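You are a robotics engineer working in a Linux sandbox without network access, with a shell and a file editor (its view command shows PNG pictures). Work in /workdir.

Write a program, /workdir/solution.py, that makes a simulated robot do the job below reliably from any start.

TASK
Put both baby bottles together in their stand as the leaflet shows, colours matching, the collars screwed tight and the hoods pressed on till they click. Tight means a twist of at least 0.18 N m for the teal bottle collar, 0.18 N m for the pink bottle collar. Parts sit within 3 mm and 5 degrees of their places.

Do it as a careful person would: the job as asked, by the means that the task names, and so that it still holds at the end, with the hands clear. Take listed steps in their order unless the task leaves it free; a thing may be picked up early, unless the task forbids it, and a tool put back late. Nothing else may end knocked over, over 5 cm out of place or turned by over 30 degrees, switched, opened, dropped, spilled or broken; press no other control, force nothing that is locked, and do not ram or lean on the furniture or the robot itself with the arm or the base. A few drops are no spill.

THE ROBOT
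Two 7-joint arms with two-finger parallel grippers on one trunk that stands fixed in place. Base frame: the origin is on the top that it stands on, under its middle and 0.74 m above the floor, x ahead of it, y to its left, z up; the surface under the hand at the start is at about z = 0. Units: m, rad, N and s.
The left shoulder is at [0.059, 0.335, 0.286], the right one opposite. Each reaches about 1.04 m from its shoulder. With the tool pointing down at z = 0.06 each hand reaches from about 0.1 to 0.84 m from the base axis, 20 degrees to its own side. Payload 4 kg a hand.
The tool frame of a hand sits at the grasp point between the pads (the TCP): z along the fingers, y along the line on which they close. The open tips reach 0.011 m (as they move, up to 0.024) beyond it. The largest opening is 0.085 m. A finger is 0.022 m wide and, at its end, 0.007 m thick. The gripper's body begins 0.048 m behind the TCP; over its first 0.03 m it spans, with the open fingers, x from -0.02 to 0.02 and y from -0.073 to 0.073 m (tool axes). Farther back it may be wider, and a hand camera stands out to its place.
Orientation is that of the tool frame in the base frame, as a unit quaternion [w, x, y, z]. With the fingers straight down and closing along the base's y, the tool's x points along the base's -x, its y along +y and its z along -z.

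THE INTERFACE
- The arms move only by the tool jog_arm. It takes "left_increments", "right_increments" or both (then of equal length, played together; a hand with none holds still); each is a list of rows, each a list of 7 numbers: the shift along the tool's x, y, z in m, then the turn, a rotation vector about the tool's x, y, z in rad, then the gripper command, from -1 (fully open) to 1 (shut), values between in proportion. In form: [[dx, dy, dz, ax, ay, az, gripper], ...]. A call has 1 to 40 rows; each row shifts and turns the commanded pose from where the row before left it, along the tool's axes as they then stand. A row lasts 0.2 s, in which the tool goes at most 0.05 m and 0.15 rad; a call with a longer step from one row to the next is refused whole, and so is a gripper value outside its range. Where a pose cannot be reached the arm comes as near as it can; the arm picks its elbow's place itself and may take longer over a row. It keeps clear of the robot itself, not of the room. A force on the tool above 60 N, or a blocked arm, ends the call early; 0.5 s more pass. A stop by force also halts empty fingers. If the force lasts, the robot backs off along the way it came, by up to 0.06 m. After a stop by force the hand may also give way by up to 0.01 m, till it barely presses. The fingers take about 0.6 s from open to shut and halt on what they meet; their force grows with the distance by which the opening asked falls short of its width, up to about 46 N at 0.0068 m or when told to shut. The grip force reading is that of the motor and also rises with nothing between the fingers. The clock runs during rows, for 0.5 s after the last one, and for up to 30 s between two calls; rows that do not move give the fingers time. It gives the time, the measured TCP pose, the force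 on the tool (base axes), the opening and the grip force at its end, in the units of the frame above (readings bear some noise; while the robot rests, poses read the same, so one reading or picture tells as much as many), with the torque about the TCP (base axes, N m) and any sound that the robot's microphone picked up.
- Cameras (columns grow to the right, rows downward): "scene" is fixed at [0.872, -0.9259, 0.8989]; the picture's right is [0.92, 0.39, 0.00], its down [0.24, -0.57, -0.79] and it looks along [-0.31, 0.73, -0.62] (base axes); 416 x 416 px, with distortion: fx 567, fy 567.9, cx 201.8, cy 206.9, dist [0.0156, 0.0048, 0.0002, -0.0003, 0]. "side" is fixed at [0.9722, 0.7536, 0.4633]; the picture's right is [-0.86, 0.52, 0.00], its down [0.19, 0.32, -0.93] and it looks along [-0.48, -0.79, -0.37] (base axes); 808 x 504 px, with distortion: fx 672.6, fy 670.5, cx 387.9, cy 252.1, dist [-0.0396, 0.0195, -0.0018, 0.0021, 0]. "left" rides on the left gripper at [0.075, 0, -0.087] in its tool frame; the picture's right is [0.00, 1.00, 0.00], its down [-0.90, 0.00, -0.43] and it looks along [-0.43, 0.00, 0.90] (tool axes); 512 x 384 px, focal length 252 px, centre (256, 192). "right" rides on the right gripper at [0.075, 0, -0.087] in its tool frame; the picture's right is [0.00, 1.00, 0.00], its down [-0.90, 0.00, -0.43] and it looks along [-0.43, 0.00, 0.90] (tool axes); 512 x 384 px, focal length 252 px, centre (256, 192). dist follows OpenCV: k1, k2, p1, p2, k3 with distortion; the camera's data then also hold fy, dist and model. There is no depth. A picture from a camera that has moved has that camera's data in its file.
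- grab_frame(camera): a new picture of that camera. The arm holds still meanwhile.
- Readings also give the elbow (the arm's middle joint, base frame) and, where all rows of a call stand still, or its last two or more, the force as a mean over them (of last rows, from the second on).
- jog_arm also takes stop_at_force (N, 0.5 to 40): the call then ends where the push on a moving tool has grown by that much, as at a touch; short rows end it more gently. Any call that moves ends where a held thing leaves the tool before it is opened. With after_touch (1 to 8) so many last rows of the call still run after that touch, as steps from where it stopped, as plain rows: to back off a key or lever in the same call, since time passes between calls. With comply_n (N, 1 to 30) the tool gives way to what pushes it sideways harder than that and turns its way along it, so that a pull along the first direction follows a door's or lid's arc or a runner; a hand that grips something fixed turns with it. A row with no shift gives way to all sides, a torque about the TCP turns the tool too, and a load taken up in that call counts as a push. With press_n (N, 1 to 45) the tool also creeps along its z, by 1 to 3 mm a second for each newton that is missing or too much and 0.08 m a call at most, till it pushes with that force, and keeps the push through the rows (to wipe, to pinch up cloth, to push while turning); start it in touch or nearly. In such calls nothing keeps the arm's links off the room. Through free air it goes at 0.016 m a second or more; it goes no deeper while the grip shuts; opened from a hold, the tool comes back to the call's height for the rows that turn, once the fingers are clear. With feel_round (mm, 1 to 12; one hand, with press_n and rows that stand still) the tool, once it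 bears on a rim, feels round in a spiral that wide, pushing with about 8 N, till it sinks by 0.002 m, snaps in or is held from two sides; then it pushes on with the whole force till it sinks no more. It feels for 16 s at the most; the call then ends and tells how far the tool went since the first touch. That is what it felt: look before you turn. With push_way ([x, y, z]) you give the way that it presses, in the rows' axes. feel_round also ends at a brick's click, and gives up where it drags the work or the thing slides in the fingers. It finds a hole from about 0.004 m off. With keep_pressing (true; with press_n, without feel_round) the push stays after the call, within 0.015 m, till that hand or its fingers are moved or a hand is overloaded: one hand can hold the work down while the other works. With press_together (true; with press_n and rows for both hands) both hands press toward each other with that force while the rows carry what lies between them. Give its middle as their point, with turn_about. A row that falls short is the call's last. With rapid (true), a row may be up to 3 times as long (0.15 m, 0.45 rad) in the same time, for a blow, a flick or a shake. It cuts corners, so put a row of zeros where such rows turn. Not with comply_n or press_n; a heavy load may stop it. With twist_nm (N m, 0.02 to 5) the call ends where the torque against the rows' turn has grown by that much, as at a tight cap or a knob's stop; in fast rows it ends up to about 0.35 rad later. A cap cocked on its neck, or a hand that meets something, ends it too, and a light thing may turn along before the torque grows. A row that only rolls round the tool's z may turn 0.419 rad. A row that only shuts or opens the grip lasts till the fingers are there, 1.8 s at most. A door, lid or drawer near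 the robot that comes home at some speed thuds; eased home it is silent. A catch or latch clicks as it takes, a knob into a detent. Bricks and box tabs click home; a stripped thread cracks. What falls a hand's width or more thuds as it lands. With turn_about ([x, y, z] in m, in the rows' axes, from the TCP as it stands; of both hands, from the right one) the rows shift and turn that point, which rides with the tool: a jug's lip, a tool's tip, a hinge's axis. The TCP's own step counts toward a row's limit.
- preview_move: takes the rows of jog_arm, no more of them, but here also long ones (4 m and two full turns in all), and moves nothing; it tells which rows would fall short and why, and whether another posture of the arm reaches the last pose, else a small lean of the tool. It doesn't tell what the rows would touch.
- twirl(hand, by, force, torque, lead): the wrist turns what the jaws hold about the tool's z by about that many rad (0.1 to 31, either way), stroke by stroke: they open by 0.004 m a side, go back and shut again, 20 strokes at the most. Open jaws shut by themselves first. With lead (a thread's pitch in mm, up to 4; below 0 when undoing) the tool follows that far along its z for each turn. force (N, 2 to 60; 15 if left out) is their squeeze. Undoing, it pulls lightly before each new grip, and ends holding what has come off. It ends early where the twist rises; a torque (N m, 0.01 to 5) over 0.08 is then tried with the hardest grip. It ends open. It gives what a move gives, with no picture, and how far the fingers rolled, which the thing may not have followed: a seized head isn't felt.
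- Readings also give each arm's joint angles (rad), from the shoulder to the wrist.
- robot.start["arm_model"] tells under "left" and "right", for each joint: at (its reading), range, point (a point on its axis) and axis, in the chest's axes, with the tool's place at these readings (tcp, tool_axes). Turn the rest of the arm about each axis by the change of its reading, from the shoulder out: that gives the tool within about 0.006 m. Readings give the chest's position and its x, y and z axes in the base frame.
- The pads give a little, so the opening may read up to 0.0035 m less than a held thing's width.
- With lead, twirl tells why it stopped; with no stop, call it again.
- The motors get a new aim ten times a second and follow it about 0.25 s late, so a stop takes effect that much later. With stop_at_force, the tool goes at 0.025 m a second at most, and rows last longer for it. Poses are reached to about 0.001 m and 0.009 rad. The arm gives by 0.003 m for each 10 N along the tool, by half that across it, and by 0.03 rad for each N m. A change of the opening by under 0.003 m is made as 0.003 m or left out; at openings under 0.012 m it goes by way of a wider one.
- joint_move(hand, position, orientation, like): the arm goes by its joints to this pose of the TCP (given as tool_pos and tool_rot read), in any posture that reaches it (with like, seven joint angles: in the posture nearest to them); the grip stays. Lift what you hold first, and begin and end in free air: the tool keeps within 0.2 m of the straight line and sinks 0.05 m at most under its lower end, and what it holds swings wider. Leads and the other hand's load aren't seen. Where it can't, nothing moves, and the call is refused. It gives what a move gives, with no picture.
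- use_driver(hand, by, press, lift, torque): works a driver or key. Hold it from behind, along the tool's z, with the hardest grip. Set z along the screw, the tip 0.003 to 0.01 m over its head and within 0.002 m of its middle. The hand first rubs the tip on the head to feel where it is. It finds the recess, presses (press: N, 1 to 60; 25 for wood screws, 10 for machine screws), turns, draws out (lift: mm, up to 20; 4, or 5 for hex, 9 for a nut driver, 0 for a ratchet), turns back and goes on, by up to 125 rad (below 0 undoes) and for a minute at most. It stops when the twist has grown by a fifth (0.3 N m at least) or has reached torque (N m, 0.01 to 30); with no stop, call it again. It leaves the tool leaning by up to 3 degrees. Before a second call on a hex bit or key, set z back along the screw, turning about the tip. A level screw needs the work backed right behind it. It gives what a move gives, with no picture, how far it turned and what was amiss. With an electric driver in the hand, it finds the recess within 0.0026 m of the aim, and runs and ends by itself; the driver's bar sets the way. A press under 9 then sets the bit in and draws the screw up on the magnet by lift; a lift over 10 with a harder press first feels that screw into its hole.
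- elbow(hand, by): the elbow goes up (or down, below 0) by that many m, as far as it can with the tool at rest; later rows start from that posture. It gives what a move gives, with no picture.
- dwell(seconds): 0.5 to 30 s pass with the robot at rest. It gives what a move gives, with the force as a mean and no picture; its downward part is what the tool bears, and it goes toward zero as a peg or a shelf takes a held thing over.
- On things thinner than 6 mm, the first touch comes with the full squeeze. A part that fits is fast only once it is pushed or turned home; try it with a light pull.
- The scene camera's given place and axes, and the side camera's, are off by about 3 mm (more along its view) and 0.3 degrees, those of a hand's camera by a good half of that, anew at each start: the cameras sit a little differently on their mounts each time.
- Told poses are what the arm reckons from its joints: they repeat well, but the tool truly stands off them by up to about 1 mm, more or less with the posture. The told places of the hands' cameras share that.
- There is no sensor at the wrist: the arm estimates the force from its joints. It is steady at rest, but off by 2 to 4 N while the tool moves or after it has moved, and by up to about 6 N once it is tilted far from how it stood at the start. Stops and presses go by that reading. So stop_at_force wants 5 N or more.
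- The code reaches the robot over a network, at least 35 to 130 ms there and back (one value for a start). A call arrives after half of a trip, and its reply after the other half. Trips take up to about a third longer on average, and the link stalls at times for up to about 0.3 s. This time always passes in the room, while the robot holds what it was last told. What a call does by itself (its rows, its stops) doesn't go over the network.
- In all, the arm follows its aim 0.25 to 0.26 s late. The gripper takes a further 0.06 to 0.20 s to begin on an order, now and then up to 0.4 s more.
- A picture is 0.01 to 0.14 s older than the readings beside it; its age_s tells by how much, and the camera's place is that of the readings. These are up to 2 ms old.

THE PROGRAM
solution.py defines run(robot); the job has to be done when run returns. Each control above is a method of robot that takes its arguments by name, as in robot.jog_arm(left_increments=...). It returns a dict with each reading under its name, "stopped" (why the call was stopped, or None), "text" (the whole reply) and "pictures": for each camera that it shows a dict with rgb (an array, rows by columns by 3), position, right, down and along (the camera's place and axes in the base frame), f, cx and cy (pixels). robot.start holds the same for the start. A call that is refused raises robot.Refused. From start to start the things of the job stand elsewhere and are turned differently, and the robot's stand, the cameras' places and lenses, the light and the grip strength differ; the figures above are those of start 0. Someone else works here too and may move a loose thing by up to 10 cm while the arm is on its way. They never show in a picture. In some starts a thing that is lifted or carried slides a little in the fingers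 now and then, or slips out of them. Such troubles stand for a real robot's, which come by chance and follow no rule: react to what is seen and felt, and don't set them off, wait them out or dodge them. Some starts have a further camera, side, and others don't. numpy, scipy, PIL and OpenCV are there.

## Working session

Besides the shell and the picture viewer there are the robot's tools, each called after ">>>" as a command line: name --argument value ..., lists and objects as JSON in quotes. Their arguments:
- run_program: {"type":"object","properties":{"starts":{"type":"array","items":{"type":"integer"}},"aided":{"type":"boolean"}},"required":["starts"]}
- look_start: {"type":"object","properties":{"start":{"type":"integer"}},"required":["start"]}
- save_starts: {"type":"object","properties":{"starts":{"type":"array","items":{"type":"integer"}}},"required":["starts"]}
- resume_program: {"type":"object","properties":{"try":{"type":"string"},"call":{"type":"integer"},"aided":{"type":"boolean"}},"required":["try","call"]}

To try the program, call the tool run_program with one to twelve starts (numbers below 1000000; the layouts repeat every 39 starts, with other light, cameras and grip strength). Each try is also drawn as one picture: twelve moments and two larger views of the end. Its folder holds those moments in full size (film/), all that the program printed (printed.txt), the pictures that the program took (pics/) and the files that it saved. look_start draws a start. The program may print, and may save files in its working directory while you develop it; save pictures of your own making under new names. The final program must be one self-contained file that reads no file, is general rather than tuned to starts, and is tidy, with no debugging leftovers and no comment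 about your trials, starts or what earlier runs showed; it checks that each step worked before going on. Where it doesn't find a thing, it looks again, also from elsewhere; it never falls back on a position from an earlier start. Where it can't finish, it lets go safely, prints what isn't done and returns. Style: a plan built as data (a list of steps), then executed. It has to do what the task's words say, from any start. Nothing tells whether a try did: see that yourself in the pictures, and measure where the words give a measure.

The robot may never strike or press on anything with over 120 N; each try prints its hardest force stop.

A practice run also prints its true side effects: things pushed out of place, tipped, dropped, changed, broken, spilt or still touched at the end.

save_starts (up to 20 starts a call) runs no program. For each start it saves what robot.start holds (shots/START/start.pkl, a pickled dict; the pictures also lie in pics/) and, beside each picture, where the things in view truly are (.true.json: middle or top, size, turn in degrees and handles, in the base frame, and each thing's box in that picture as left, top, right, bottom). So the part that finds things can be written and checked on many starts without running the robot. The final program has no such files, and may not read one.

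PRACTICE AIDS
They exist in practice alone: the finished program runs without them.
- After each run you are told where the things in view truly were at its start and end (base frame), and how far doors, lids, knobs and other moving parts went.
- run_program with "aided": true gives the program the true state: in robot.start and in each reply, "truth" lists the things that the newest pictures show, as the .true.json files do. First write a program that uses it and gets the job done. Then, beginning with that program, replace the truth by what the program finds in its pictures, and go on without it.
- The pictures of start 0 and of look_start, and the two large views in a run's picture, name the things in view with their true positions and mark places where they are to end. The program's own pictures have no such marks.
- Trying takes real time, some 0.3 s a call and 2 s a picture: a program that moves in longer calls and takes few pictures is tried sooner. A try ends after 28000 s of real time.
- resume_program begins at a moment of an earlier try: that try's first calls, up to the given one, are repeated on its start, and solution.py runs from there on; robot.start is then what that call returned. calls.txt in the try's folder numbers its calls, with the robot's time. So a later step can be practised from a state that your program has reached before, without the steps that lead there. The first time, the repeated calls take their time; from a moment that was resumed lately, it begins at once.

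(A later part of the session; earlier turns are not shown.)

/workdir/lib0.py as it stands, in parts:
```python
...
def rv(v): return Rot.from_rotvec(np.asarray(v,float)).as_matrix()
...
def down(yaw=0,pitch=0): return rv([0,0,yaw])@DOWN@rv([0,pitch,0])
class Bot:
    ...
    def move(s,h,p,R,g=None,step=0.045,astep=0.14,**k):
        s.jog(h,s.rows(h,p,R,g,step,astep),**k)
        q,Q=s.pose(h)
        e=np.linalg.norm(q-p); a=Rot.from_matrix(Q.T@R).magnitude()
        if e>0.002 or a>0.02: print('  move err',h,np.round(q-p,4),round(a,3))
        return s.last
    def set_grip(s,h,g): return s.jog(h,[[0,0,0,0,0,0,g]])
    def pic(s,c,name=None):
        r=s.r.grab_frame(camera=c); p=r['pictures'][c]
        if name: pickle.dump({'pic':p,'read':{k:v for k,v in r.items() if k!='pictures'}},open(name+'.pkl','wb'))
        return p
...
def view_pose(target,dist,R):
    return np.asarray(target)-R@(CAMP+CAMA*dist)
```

>>> run_program --starts '[0]' --aided true

```text
start 0: the program ran to its end; ended at 60 s after 40 calls; force stops 0; side effects: none; picture: runs/003_start0/film.png
truly, at the start (base frame, m): bottle stand middle [0.457, 0.046, 0.015], turned 135.0 degrees; teal baby bottle middle [0.359, -0.176, 0.058], turned -18.0 degrees; bottle vent middle [0.371, -0.316, 0.063], turned 85.0 degrees; bottle nipple middle [0.445, -0.157, 0.026], turned 178.0 degrees; pink baby bottle middle [0.45, 0.368, 0.058], turned -179.0 degrees; bottle vent middle [0.355, 0.345, 0.063], turned 90.0 degrees; bottle nipple middle [0.45, 0.292, 0.03], turned 95.0 degrees; teal bottle collar middle [0.529, -0.183, 0.02], turned 151.0 degrees; teal bottle hood middle [0.58, -0.281, 0.034], turned -124.0 degrees; pink bottle collar middle [0.529, 0.31, 0.02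], turned 170.0 degrees; pink bottle hood middle [0.578, 0.215, 0.031], turned -131.0 degrees; right bottle parts board middle [0.439, 0.295, 0.041], turned 90.0 degrees; baby bottle leaflet middle [0.185, -0.025, 0.133], turned 89.0 degrees; left bottle parts board middle [0.46, -0.273, 0.041], turned 85.0 degrees; small laundry bin middle [0.295, 0.535, 0.038], turned 90.0 degrees; orange t-shirt middle [0.283, 0.542, 0.033], its own corners (two of the hem, then the upper outer ends) [[0.338, 0.573, 0.006], [0.327, 0.507, 0.006], [0.302, 0.458, 0.008], [0.255, 0.566, 0.005]], the middle of its top edge [0.283, 0.48, 0.031], 21% lying open
truly, at the end (base frame, m): bottle stand middle [0.457, 0.046, 0.015], turned 135.0 degrees; teal baby bottle middle [0.359, -0.176, 0.058], turned -18.0 degrees; bottle vent middle [0.371, -0.316, 0.063], turned 85.0 degrees; bottle nipple middle [0.445, -0.157, 0.026], turned 178.0 degrees; pink baby bottle middle [0.45, 0.368, 0.058], turned -179.0 degrees; bottle vent middle [0.355, 0.345, 0.063], turned 90.0 degrees; bottle nipple middle [0.45, 0.292, 0.03], turned 95.0 degrees; teal bottle collar middle [0.529, -0.183, 0.02], turned 151.0 degrees; teal bottle hood middle [0.58, -0.281, 0.034], turned -124.0 degrees; pink bottle collar middle [0.529, 0.31, 0.02], turned 170.0 degrees; pink bottle hood middle [0.578, 0.215, 0.031], turned -131.0 degrees; baby bottle leaflet middle [0.185, -0.025, 0.133], turned 89.0 degrees; right bottle parts board middle [0.439, 0.295, 0.041], turned 90.0 degrees; left bottle parts board middle [0.46, -0.273, 0.041], turned 85.0 degrees
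1]}, {'name': 'teal bottle collar', 'centre': [0.529, -0.183, 0.02], 'size': [0.055, 0.055, 0.021], 'yaw': 151.0, 'tilt': 0, 'foot_top_z': [0.009, 0.03]}, {'name': 'teal bottle hood', 'centre': [0.58, -0.281, 0.034], 'size': [0.055, 0.055, 0.05], 'yaw': -124.0, 'tilt': 0, 'foot_top_z': [0.009, 0.059]}, {'name': 'pink bottle collar', 'centre': [0.529, 0.31, 0.02], 'size': [0.055, 0.055, 0.021], 'yaw': 170.0, 'tilt': 0, 'foot_top_z': [0.009, 0.03]}, {'name': 'pink bottle hood', 'centre': [0.578, 0.215, 0.031], 'size': [0.055, 0.055, 0.05], 'yaw': -131.0, 'tilt': 15, 'foot_top_z': [-0.002, 0.065]}, {'name': 'right bottle parts board', 'centre': [0.439, 0.295, 0.041], 'size': [0.2, 0.26, 0.082], 'yaw': 90.0, 'tilt': 0, 'foot_top_z': [0.0, 0.082]}, {'name': 'baby bottle leaflet', 'centre': [0.185, -0.025, 0.133], 'size': [0.42, 0.193, 0.265], 'yaw': 89.0, 'tilt': 0, 'foot_top_z': [0.0, 0.265]}, {'name': 'left bottle parts board', 'centre': [0.46, -0.273, 0.041], 'size': [0.2, 0.26, 0.082], 'yaw': 85.0, 'tilt': 0, 'foot_top_z': [0.0, 0.082]}, {'name': 'small laundry bin', 'centre': [0.295, 0.535, 0.038], 'size': [0.23, 0.21, 0.075], 'yaw': 90.0, 'tilt': 0, 'foot_top_z': [0.0, 0.075]}, {'name': 'orange t-shirt', 'centre': [0.283, 0.542, 0.033], 'corners': [[0.238, 0.615, 0.013], [0.199, 0.508, 0.021], [0.341, 0.46, 0.007], [0.389, 0.595, 0.009]], 'top_z': 0.097, 'own_corners': [[0.338, 0.573, 0.006], [0.327, 0.507, 0.006], [0.302, 0.458, 0.008], [0.255, 0.566, 0.005]], 'lies_open': 0.21, 'neck': [0.283, 0.48, 0.031]}], 'pictures': {}}
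bottle 0 [0.4801035  0.368      0.15918848]
bottle 1 [0.4499945  0.36109087 0.15443773]
bottle 2 [0.45002398 0.33788938 0.14918848]
vent 0 [0.3851035  0.345      0.17418848]
vent 1 [0.3549945  0.33809087 0.16943773]
vent 2 [0.35502398 0.31488938 0.16418848]
nip 0 [0.48009224 0.292      0.135     ]
nip 1 [0.44998667 0.27526667 0.135     ]
  move err left [ 0.0089  0.0065 -0.0008] 0.541
nip 2 [0.45002396 0.26190777 0.135     ]
col 0 [0.55908512 0.31       0.135     ]
col 1 [0.52898287 0.2884889  0.135     ]
  move err left [ 0.0139  0.0116 -0.0005] 0.8
col 2 [0.52902396 0.27991489 0.135     ]
hood 0 [0.60809224 0.215      0.135     ]
hood 1 [0.57798667 0.19826667 0.135     ]
  move err left [ 0.0239  0.0154 -0.0006] 1.357
hood 2 [0.57802396 0.18490777 0.135     ]
hole 0 [0.45209224 0.081      0.135     ]
hole 1 [0.42198667 0.06426667 0.135     ]
  move err left [ 0.0229  0.0144 -0.0002] 1.267
hole 2 [0.42202396 0.05090777 0.135     ]
```

```bash
cd /workdir && ls runs/003_start0 runs/003_start0/pics | head -60; cut -c1-1500 runs/003_start0/printed.txt | sed -n '1p;3,60p'; cat runs/003_start0/calls.txt | head -8 | cut -c1-300
cat > mont.py <<'EOF'
import sys,cv2,numpy as np
def mont(files,out,cols=3,scale=1,crop=None):
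    ims=[cv2.imread(f) if isinstance(f,str) else f for f in files]
    if crop: ims=[i[crop[1]:crop[3],crop[0]:crop[2]] for i in ims]
    h=max(i.shape[0] for i in ims); w=max(i.shape[1] for i in ims)
    ims=[cv2.copyMakeBorder(i,0,h-i.shape[0],0,w-i.shape[1],0) for i in ims]
    if scale!=1: ims=[cv2.resize(i,None,fx=scale,fy=scale,interpolation=cv2.INTER_CUBIC if scale>1 else cv2.INTER_AREA) for i in ims]
    while len(ims)%cols: ims.append(np.zeros_like(ims[0]))
    cv2.imwrite(out,np.vstack([np.hstack(ims[i:i+cols]) for i in range(0,len(ims),cols)]))
EOF
python3 -c "
from mont import *
import glob
f=sorted(glob.glob('runs/003_start0/pics/*left.png'));print(len(f))
f=f[-18:]
mont(f[:9],'tmp/a.png',3,2,(146,92,366,292));mont(f[9:],'tmp/b.png',3,2,(146,92,366,292))"
```

```text
runs/003_start0:
bottle0.pkl
bottle1.pkl
bottle2.pkl
calls.txt
col0.pkl
col1.pkl
col2.pkl
film
film.png
hole0.pkl
hole1.pkl
hole2.pkl
hood0.pkl
hood1.pkl
hood2.pkl
nip0.pkl
nip1.pkl
nip2.pkl
pics
printed.txt
solution.py
vent0.pkl
vent1.pkl
vent2.pkl

runs/003_start0/pics:
000_left.json
000_left.png
000_right.json
000_right.png
000_scene.json
000_scene.png
000_side.json
000_side.png
002_left.json
002_left.png
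006_left.json
006_left.png
009_left.json
009_left.png
012_left.json
012_left.png
014_left.json
014_left.png
017_left.json
017_left.png
020_left.json
020_left.png
022_left.json
022_left.png
025_left.json
025_left.png
027_left.json
027_left.png
030_left.json
030_left.png
032_left.json
032_left.png
035_left.json
dict_keys(['stopped', 'text', 'time_s', 'left_tool_pos', 'left_tool_rot', 'left_force', 'left_wrist_torque', 'left_grip_width', 'left_grasp_force', 'left_joint angles', 'left_elbow', 'right_tool_pos', 'right_tool_rot', 'right_force', 'right_wrist_torque', 'right_grip_width', 'right_grasp_force', 'right_joint angles', 'right_elbow', 'chest position', 'chest axes', 'truth', 'pictures', 'arm_model'])
['Refused', 'start']
time_s: 1.0
left_tool_pos: [0.4503, 0.2505, 0.2498]
left_tool_rot: [0.0, 0.0, 1.0, -0.001]
left_force: [-1.0, -1.2, 0.8]
left_wrist_torque: [-0.12, -0.34, 0.08]
left_grip_width: 0.0853
left_grasp_force: 0.0
left_joint angles: [-0.22, 0.323, -0.552, 1.717, 0.182, 1.152, 2.759]
left_elbow: [0.186, 0.3654, 0.6859]
right_tool_pos: [0.4507, -0.087, 0.3236]
right_tool_rot: [-0.001, 0.0, 1.0, 0.0]
right_force: [-0.1, 0.0, 0.0]
right_wrist_torque: [0.0, -0.01, 0.01]
right_grip_width: 0.0853
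right_grasp_force: 0.0
right_joint angles: [0.279, 0.398, -0.422, 1.342, 0.159, 1.436, 2.449]
right_elbow: [0.216, -0.2912, 0.6749]
left joints allow a turn about the tool's z of: [1.222, -6.283]
chest position: [-0.0001, -0.0002, 0.2858]
chest axes: [[1.0, 0.0, 0.0], [0.0, 1.0, 0.0], [0.0, 0.0, 1.0]]
dict_keys(['stopped', 'text', 'time_s', 'left_tool_pos', 'left_tool_rot', 'left_force', 'left_wrist_torque', 'left_grip_width', 'left_grasp_force', 'left_joint angles', 'left_elbow', 'right_tool_pos', 'right_tool_rot', 'right_force', 'right_wrist_torque', 'right_grip_width', 'right_grasp_force', 'right_joint angles', 'right_elbow', "left joints allow a turn about the tool's z of", 'chest position', 'chest axes', 'truth', 'pictures'])
taken
dict_keys(['stopped', 'text', 'taken', 'truth', 'pictures']) 0.5034153461456299
{'stopped': None, 'text': 'left hand would fall short: row 1, 2 (row 1: joint 6, 7 at its end (1 is at the shoulder); short by 0.001 m and 1.658 rad; another posture of the arm reaches the last pose)', 'left hand would fall short': 'row 1, 2 (row 1: joint 6, 7 at its end (1 is at the shoulder); short by 0.001 m and 1.658 rad; another posture of the arm reaches the last pose)', 'truth': [{'name': 'bottle stand', 'centre': [0.457, 0.046, 0.015], 'size': [0.2, 0.088, 0.03], 'yaw': 135.0, 'tilt': 0, 'foot_top_z': [0.0, 0.03]}, {'name': 'teal baby bottle', 'centre': [0.359, -0.176, 0.058], 'size': [0.052, 0.052, 0.098], 'yaw': -18.0, 'tilt': 0, 'foot_top_z': [0.009, 0.107]}, {'name': 'bottle vent', 'centre': [0.371, -0.316, 0.063], 'size': [0.041, 0.041, 0.081], 'yaw': 85.0, 'tilt': 0, 'foot_top_z': [0.022, 0.103]}, {'name': 'bottle nipple', 'centre': [0.445, -0.157, 0.026], 'size': [0.041, 0.041, 0.042], 'yaw': 178.0, 'tilt': 19, 'foot_top_z': [0.0, 0.053]}, {'name':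 'pink baby bottle', 'centre': [0.45, 0.368, 0.058], 'size': [0.052, 0.052, 0.098], 'yaw': -179.0, 'tilt': 0, 'foot_top_z': [0.009, 0.107]}, {'name': 'bottle vent', 'centre': [0.355, 0.345, 0.063], 'size': [0.041, 0.041, 0.081], 'yaw': 90.0, 'tilt': 0, 'foot_top_z': [0.022, 0.103]}, {'name': 'bottle nipple', 'centre': [0.45, 0.292, 0.03], 'size': [0.041, 0.041, 0.042], 'yaw': 95.0, 'tilt': 0, 'foot_top_z': [0.009, 0.051]}, {'name': 'teal bottle collar', 'centre': [0.529, -0.183, 0.02], 'size': [0.055, 0.055, 0.021], '
bottle 0 [0.4801035  0.368      0.15918848]
bottle 1 [0.4499945  0.36109087 0.15443773]
bottle 2 [0.45002398 0.33788938 0.14918848]
vent 0 [0.3851035  0.345      0.17418848]
vent 1 [0.3549945  0.33809087 0.16943773]
vent 2 [0.35502398 0.31488938 0.16418848]
nip 0 [0.48009224 0.292      0.135     ]
nip 1 [0.44998667 0.27526667 0.135     ]
  move err left [ 0.0089  0.0065 -0.0008] 0.541
nip 2 [0.45002396 0.26190777 0.135     ]
col 0 [0.55908512 0.31       0.135     ]
col 1 [0.52898287 0.2884889  0.135     ]
  move err left [ 0.0139  0.0116 -0.0005] 0.8
col 2 [0.52902396 0.27991489 0.135     ]
hood 0 [0.60809224 0.215      0.135     ]
hood 1 [0.57798667 0.19826667 0.135     ]
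  move err left [ 0.0239  0.0154 -0.0006] 1.357
hood 2 [0.57802396 0.18490777 0.135     ]
hole 0 [0.45209224 0.081      0.135     ]
hole 1 [0.42198667 0.06426667 0.135     ]
  move err left [ 0.0229  0.0144 -0.0002] 1.267
hole 2 [0.42202396 0.05090777 0.135     ]
1 1.0 s jog_arm
2 1.0 s grab_frame
3 1.1 s preview_move
4 3.4 s jog_arm
5 4.9 s jog_arm
6 5.0 s grab_frame
7 8.0 s jog_arm
8 8.0 s grab_frame
20
```

View /workdir/tmp/a.png

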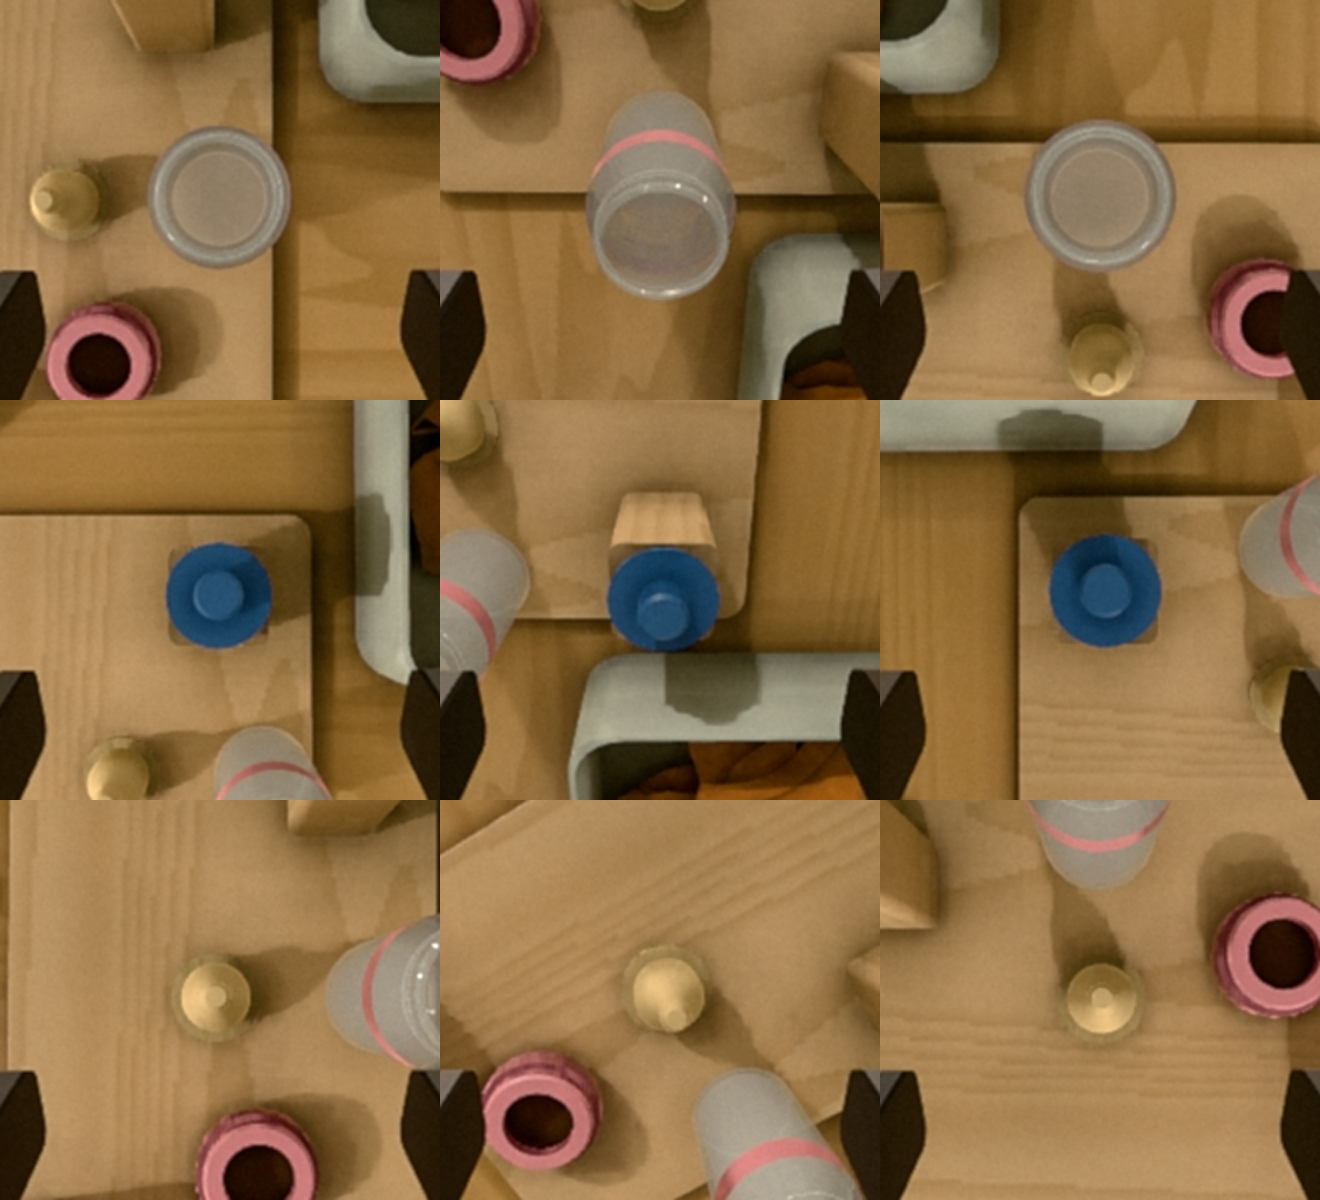

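View /workdir/tmp/b.png

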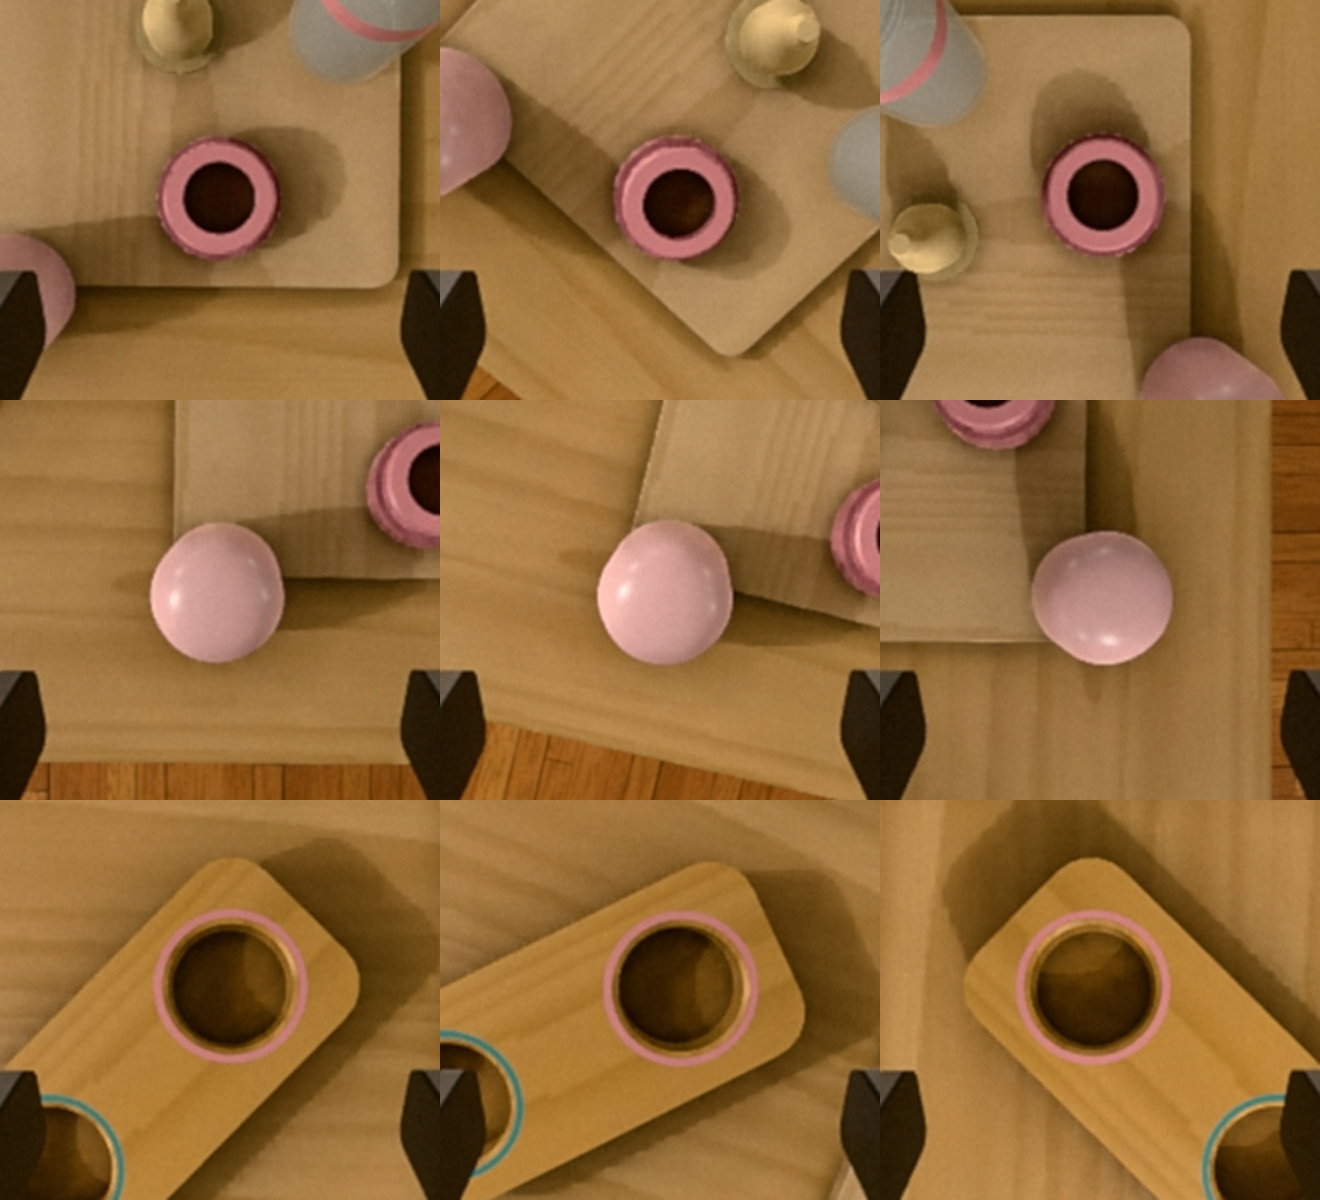

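```bash
cd /workdir && cat > exp2.py <<'EOF'
def run(robot):
    b=Bot(robot)
    h='left'
    show=np.array([0.5,0.1,0.27])
    # right camera looks along +y, horizontally; camera above the hand
    def Rcam(along,up):
        a=np.array(along,float);a/=np.linalg.norm(a); u=np.array(up,float);u-=a*(u@a);u/=np.linalg.norm(u)
        d=-u; r=np.cross(d,a)
        C=np.array([[0,1,0],[-CAMA[2],0,CAMA[0]],CAMA]).T
        return np.array([r,d,a]).T@C.T
    Rr=Rcam([0,1,0],[0,0,1])
    b.move(h,[0.45,0.3,0.3],down())
    b.move('right',[0.5,-0.2,0.3],down(1.57))
    b.show('right'); print(b.last['right_joint angles'])
    b.move('right',view_pose(show+[0,0,-0.03],0.165,Rr),Rr); print(b.last['right_joint angles'])
    T={'bottle':([0.45,0.368,0.095],0),'vent':([0.355,0.345,0.113],0),'nip':([0.45,0.292,0.052],0),'col':([0.529,0.31,0.033],0.9),'hood':([0.578,0.215,0.05],0)}
    for n,(p,yaw) in T.items():
        R=down(yaw);p=np.array(p)
        b.move(h,[p[0],p[1],0.25],R,-1 if n not in('nip','vent') else 0)
        b.move(h,p+[0,0,0.03],R); b.pic(h,n+'_pre');b.move(h,p,R,step=0.015)
        b.set_grip(h,1); b.show(h,n+' grip'); b.pic(h,n+'_grip')
        b.move(h,[p[0],p[1],0.27],R); b.show(h,n+' lift'); b.pic(h,n+'_lift')
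        b.move(h,show,down(1.57)); b.pic('right',n+'_side')
        b.move(h,show+[0,0,0.05],down(1.57,0)); b.pic('right',n+'_side2')
        b.move(h,show+[0,0.03,0.02],rv([-0.8,0,0])@down(1.57,0)); b.pic('right',n+'_under')
        b.move(h,show+[0,0.06,0.02],down(1.57,0))
        b.move(h,[p[0],p[1],0.27],R); b.move(h,p+[0,0,0.02],R);b.move(h,p,R,step=0.01); b.set_grip(h,-1 if n not in('nip','vent') else 0); b.move(h,[p[0],p[1],0.25],R)
EOF
cat lib0.py exp2.py > solution.py; sed -i "s/if name: pickle.dump({'pic':p,'read':{k:v for k,v in r.items() if k!='pictures'}}/if name: pickle.dump({'pic':p,'truth':r.get('truth'),'read':{k:v for k,v in s.last.items() if k!='pictures'}}/" lib0.py; cat lib0.py exp2.py > solution.py
```

```text
(no output)
```

>>> run_program --starts '[0]' --aided true

```text
start 0: the program ran to its end; ended at 129 s after 103 calls; force stops 0; side effects: none; picture: runs/004_start0/film.png
truly, at the start (base frame, m): bottle stand middle [0.457, 0.046, 0.015], turned 135.0 degrees; teal baby bottle middle [0.359, -0.176, 0.058], turned -18.0 degrees; bottle vent middle [0.371, -0.316, 0.063], turned 85.0 degrees; bottle nipple middle [0.445, -0.157, 0.026], turned 178.0 degrees; pink baby bottle middle [0.45, 0.368, 0.058], turned -179.0 degrees; bottle vent middle [0.355, 0.345, 0.063], turned 90.0 degrees; bottle nipple middle [0.45, 0.292, 0.03], turned 95.0 degrees; teal bottle collar middle [0.529, -0.183, 0.02], turned 151.0 degrees; teal bottle hood middle [0.58, -0.281, 0.034], turned -124.0 degrees; pink bottle collar middle [0.529, 0.31, 0.02], turned 170.0 degrees; pink bottle hood middle [0.578, 0.215, 0.031], turned -131.0 degrees; right bottle parts board middle [0.439, 0.295, 0.041], turned 90.0 degrees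; baby bottle leaflet middle [0.185, -0.025, 0.133], turned 89.0 degrees; left bottle parts board middle [0.46, -0.273, 0.041], turned 85.0 degrees; small laundry bin middle [0.295, 0.535, 0.038], turned 90.0 degrees; orange t-shirt middle [0.283, 0.542, 0.033], its own corners (two of the hem, then the upper outer ends) [[0.338, 0.573, 0.006], [0.327, 0.507, 0.006], [0.302, 0.458, 0.008], [0.255, 0.566, 0.005]], the middle of its top edge [0.283, 0.48, 0.031], 21% lying open
truly, at the end (base frame, m): bottle stand middle [0.457, 0.046, 0.015], turned 135.0 degrees; teal baby bottle middle [0.359, -0.176, 0.058], turned -18.0 degrees; bottle vent middle [0.371, -0.316, 0.063], turned 85.0 degrees; bottle nipple middle [0.445, -0.157, 0.026], turned 178.0 degrees; pink baby bottle middle [0.449, 0.371, 0.058], turned -178.0 degrees; bottle vent middle [0.355, 0.345, 0.063], turned 79.0 degrees; bottle nipple middle [0.448, 0.293, 0.03], turned 100.0 degrees; teal bottle collar middle [0.529, -0.183, 0.02], turned 151.0 degrees; teal bottle hood middle [0.587, -0.278, 0.034], turned -117.0 degrees; pink bottle collar middle [0.529, 0.31, 0.02], turned 170.0 degrees; pink bottle hood middle [0.577, 0.212, 0.031], turned -133.0 degrees; right bottle parts board middle [0.439, 0.295, 0.041], turned 90.0 degrees; baby bottle leaflet middle [0.185, -0.025, 0.133], turned 89.0 degrees; left bottle parts board middle [0.46, -0.273, 0.041], turned 85.0 degrees
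  move err right [-0.0104  0.0229  0.0038] 0.327
 t 4.4 p [0.4896, -0.1771, 0.3038] F [-1.1, 1.7, 0.5] T [-0.4, -0.16, -0.09] w 0.0853 gf 0.1 None None
[-0.269, 1.152, -2.021, 1.395, 1.183, 2.053, 3.063]
[-0.518, 2.121, -1.52, 1.653, -0.307, 0.604, 2.344]
bottle grip t 14.4 p [0.4498, 0.368, 0.0953] F [-0.5, -0.1, 1.7] T [-0.05, -0.01, 0.31] w 0.052 gf 45.9 None None
bottle lift t 15.8 p [0.4503, 0.3685, 0.2703] F [-0.2, -0.5, 0.3] T [0.15, -0.28, 0.04] w 0.052 gf 46.0 None None
vent grip t 36.7 p [0.3546, 0.3458, 0.1146] F [0.4, 0.9, 4.4] T [-0.07, 0.03, -0.01] w 0.0152 gf 46.2 None None
vent lift t 38.2 p [0.3546, 0.3448, 0.2681] F [0.9, -1.2, 0.0] T [0.12, 0.12, -0.02] w 0.0152 gf 45.9 None None
  move err left [0.0001 0.     0.0025] 0.003
  move err left [-0.0012 -0.0003 -0.0025] 0.009
nip grip t 60.8 p [0.4517, 0.2921, 0.0539] F [0.0, -1.5, 4.0] T [0.16, -0.07, 0.11] w 0.0232 gf 45.5 None None
nip lift t 62.5 p [0.4501, 0.2926, 0.2681] F [-0.7, 0.5, 0.2] T [-0.44, -0.28, -0.04] w 0.0128 gf 46.0 None None
  move err left [-0.0001  0.0005  0.0093] 0.008
  move err left [ 0.0007  0.001  -0.0088] 0.004
col grip t 85.5 p [0.5298, 0.3103, 0.0344] F [-0.7, -0.2, 3.9] T [-0.06, -0.14, 0.24] w 0.0548 gf 46.1 None None
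col lift t 88.1 p [0.5293, 0.3101, 0.2688] F [0.0, -1.1, 0.1] T [0.03, 0.08, 0.08] w 0.0548 gf 46.0 None None
hood grip t 110.2 p [0.5785, 0.2149, 0.0516] F [-1.9, 0.4, 3.0] T [-0.02, -0.41, -0.15] w 0.0476 gf 43.4 None None
hood lift t 111.8 p [0.5768, 0.2163, 0.2702] F [1.0, -0.3, 1.5] T [0.01, 0.19, 0.1] w 0.0476 gf 43.6 None None
```

```bash
cd /workdir && cat >> mont.py <<'EOF'
import pickle
def pk(f): return pickle.load(open(f,'rb'))
def bgr(f): return np.ascontiguousarray(pk(f)['pic']['rgb'][:,:,::-1])
EOF
python3 -c "
from mont import *
N=['bottle','vent','nip','col','hood']
mont([bgr(f'runs/004_start0/{n}_{k}.pkl') for k in ['side','side2','under'] for n in N],'tmp/a.png',5,2,(176,70,336,300))
mont([bgr(f'runs/004_start0/{n}_{k}.pkl') for k in ['pre','grip','lift'] for n in N],'tmp/b.png',5,1.2,(126,130,386,384))
"
```

```text
(no output)
```

View /workdir/tmp/a.png

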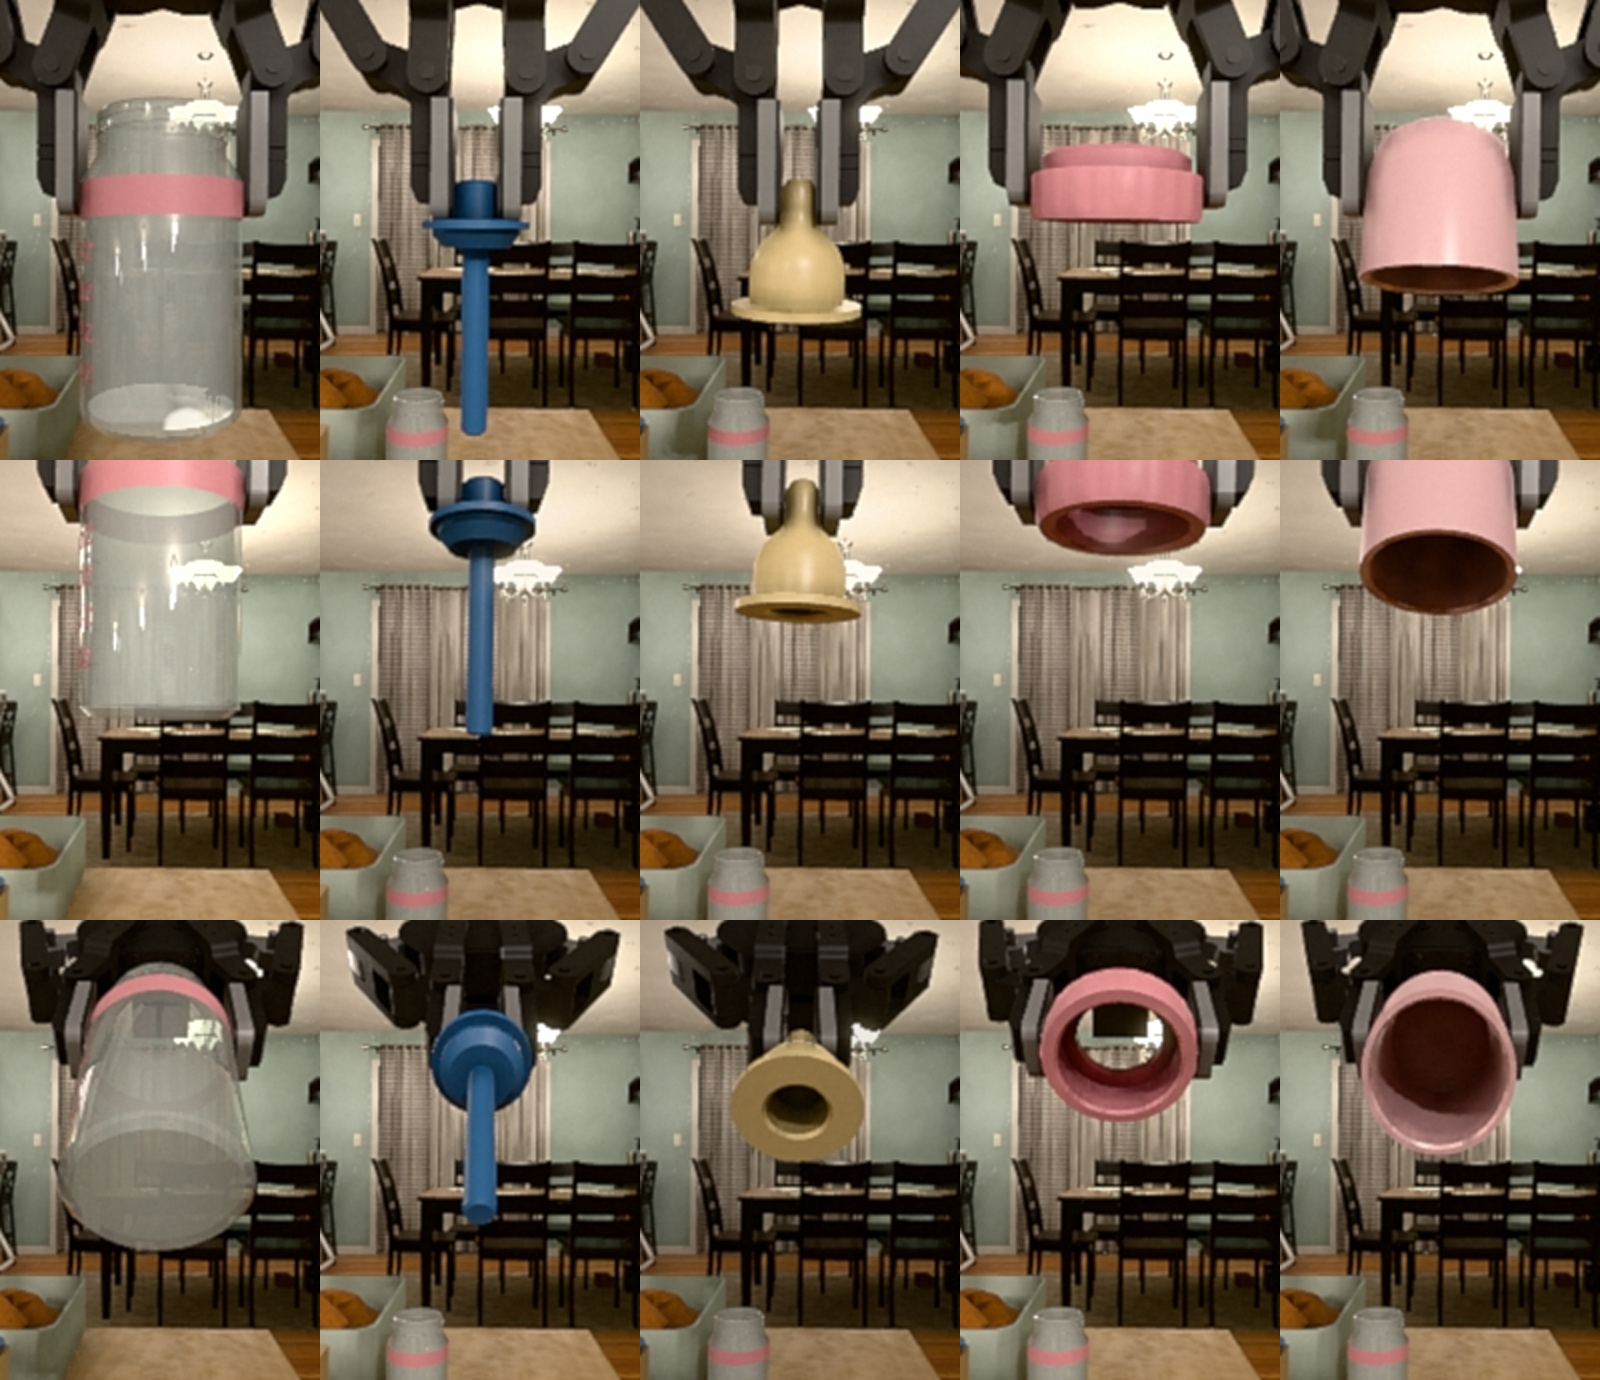

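View /workdir/tmp/b.png

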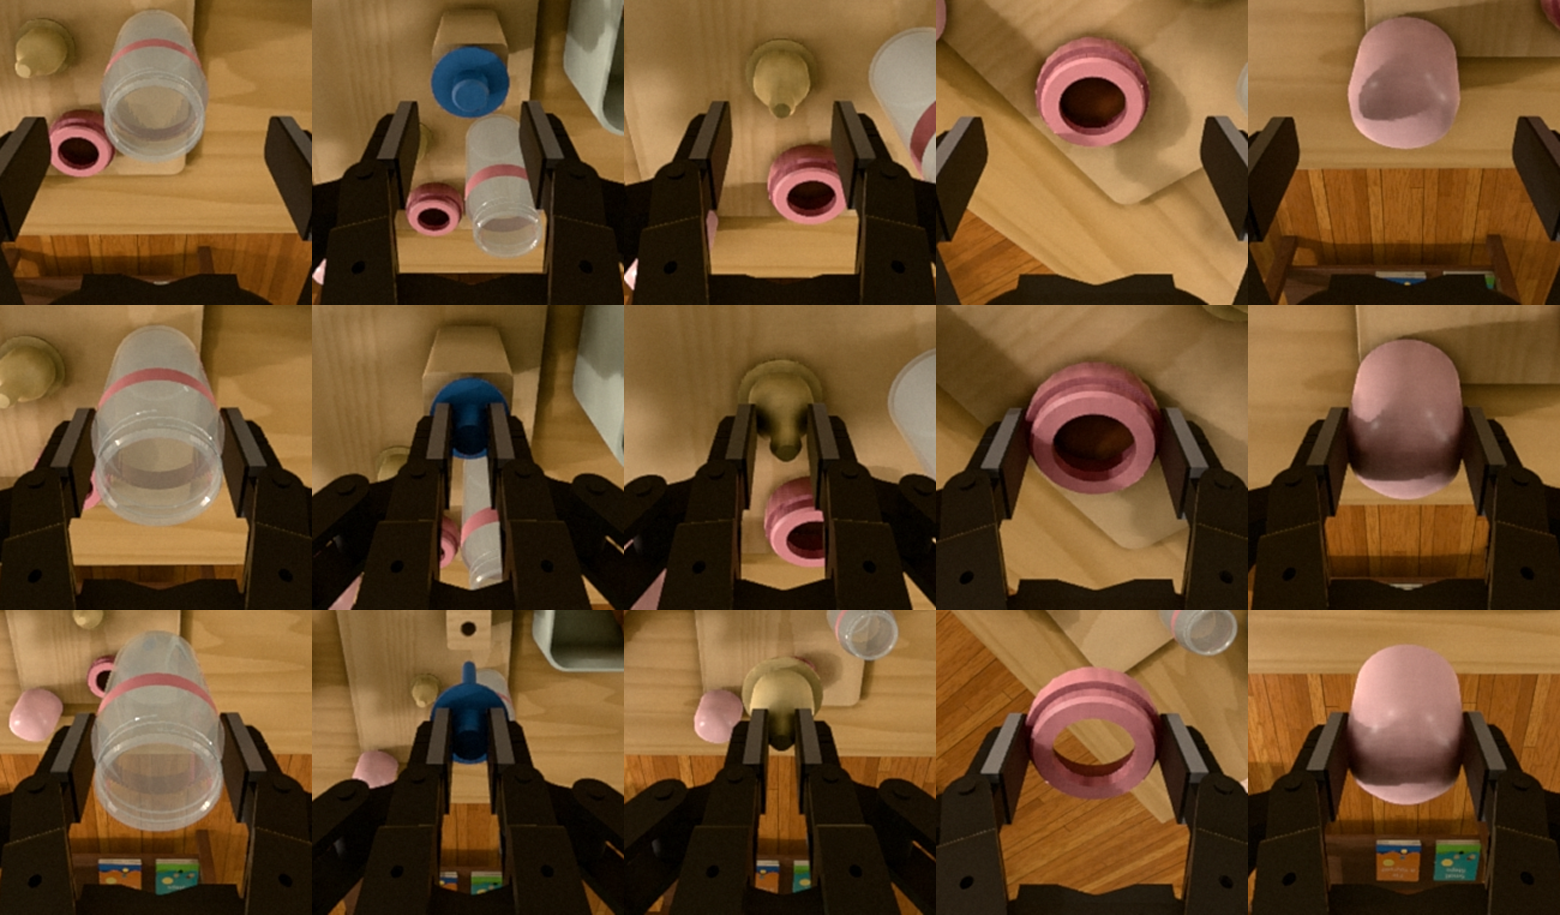

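```bash
cd /workdir && cat >> mont.py <<'EOF'
def proj(p,X):
    d=np.asarray(X)-p['position']; z=d@p['along']
    return np.stack([p['cx']+p['f']*(d@p['right'])/z,p['cy']+p.get('fy',p['f'])*(d@p['down'])/z],-1)
def rect(p,o,u,v,ur,vr,s=10000,grid=0.005):
    a=np.arange(ur[0],ur[1],1/s);b=np.arange(vr[1],vr[0],-1/s)
    X=np.array(o)+a[None,:,None]*np.array(u)+b[:,None,None]*np.array(v)
    m=proj(p,X).astype(np.float32)
    im=cv2.remap(np.ascontiguousarray(p['rgb'][:,:,::-1]),m[...,0],m[...,1],cv2.INTER_CUBIC)
    ov=im.copy()
    for g in np.arange(np.ceil(ur[0]/grid),ur[1]/grid):
        x=int(round((g*grid-ur[0])*s)); cv2.line(ov,(x,0),(x,im.shape[0]),(0,255,255),1)
    for g in np.arange(np.ceil(vr[0]/grid),vr[1]/grid):
        y=int(round((vr[1]-g*grid)*s)); cv2.line(ov,(0,y),(im.shape[1],y),(0,255,255),1)
    im=cv2.addWeighted(im,.7,ov,.3,0)
    for g in np.arange(np.ceil(ur[0]/grid),ur[1]/grid):
        if g%2==0: cv2.putText(im,'%d'%round(g*grid*1000),(int((g*grid-ur[0])*s)-8,12),0,.4,(0,0,255),1)
    for g in np.arange(np.ceil(vr[0]/grid),vr[1]/grid):
        cv2.putText(im,'%d'%round(g*grid*1000),(0,int((vr[1]-g*grid)*s)+4),0,.4,(0,0,255),1)
    return im
EOF
python3 -c "
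from mont import *
def R(n,k,vr,s=8000,w=0.034):
    d=pk(f'runs/004_start0/{n}_{k}.pkl'); o=np.array(d['read']['left_tool_pos']); print(o,d['pic']['position'],d['pic']['along'])
    return rect(d['pic'],o,[1,0,0],[0,0,1],(-w,w),vr,s)
mont([R('bottle','side',(-.095,.025)),R('vent','side',(-.095,.025))],'tmp/a.png',2)
mont([R(n,'side',(-.06,.015),8000) for n in ['nip','col','hood']],'tmp/b.png',3)
"
```

```text
[0.5006 0.1002 0.2688] [ 0.4983 -0.0652  0.2395] [ 0.0047  1.     -0.0036]
[0.4987 0.0991 0.2699] [ 0.4984 -0.0651  0.2396] [ 0.0046  1.     -0.0037]
[0.4998 0.0989 0.2695] [ 0.4983 -0.065   0.2395] [ 0.0045  1.     -0.0035]
[0.499  0.1006 0.2709] [ 0.4984 -0.0647  0.2394] [ 0.0044  1.     -0.0036]
[0.5004 0.0996 0.2688] [ 0.4984 -0.0648  0.2394] [ 0.0045  1.     -0.0034]
```

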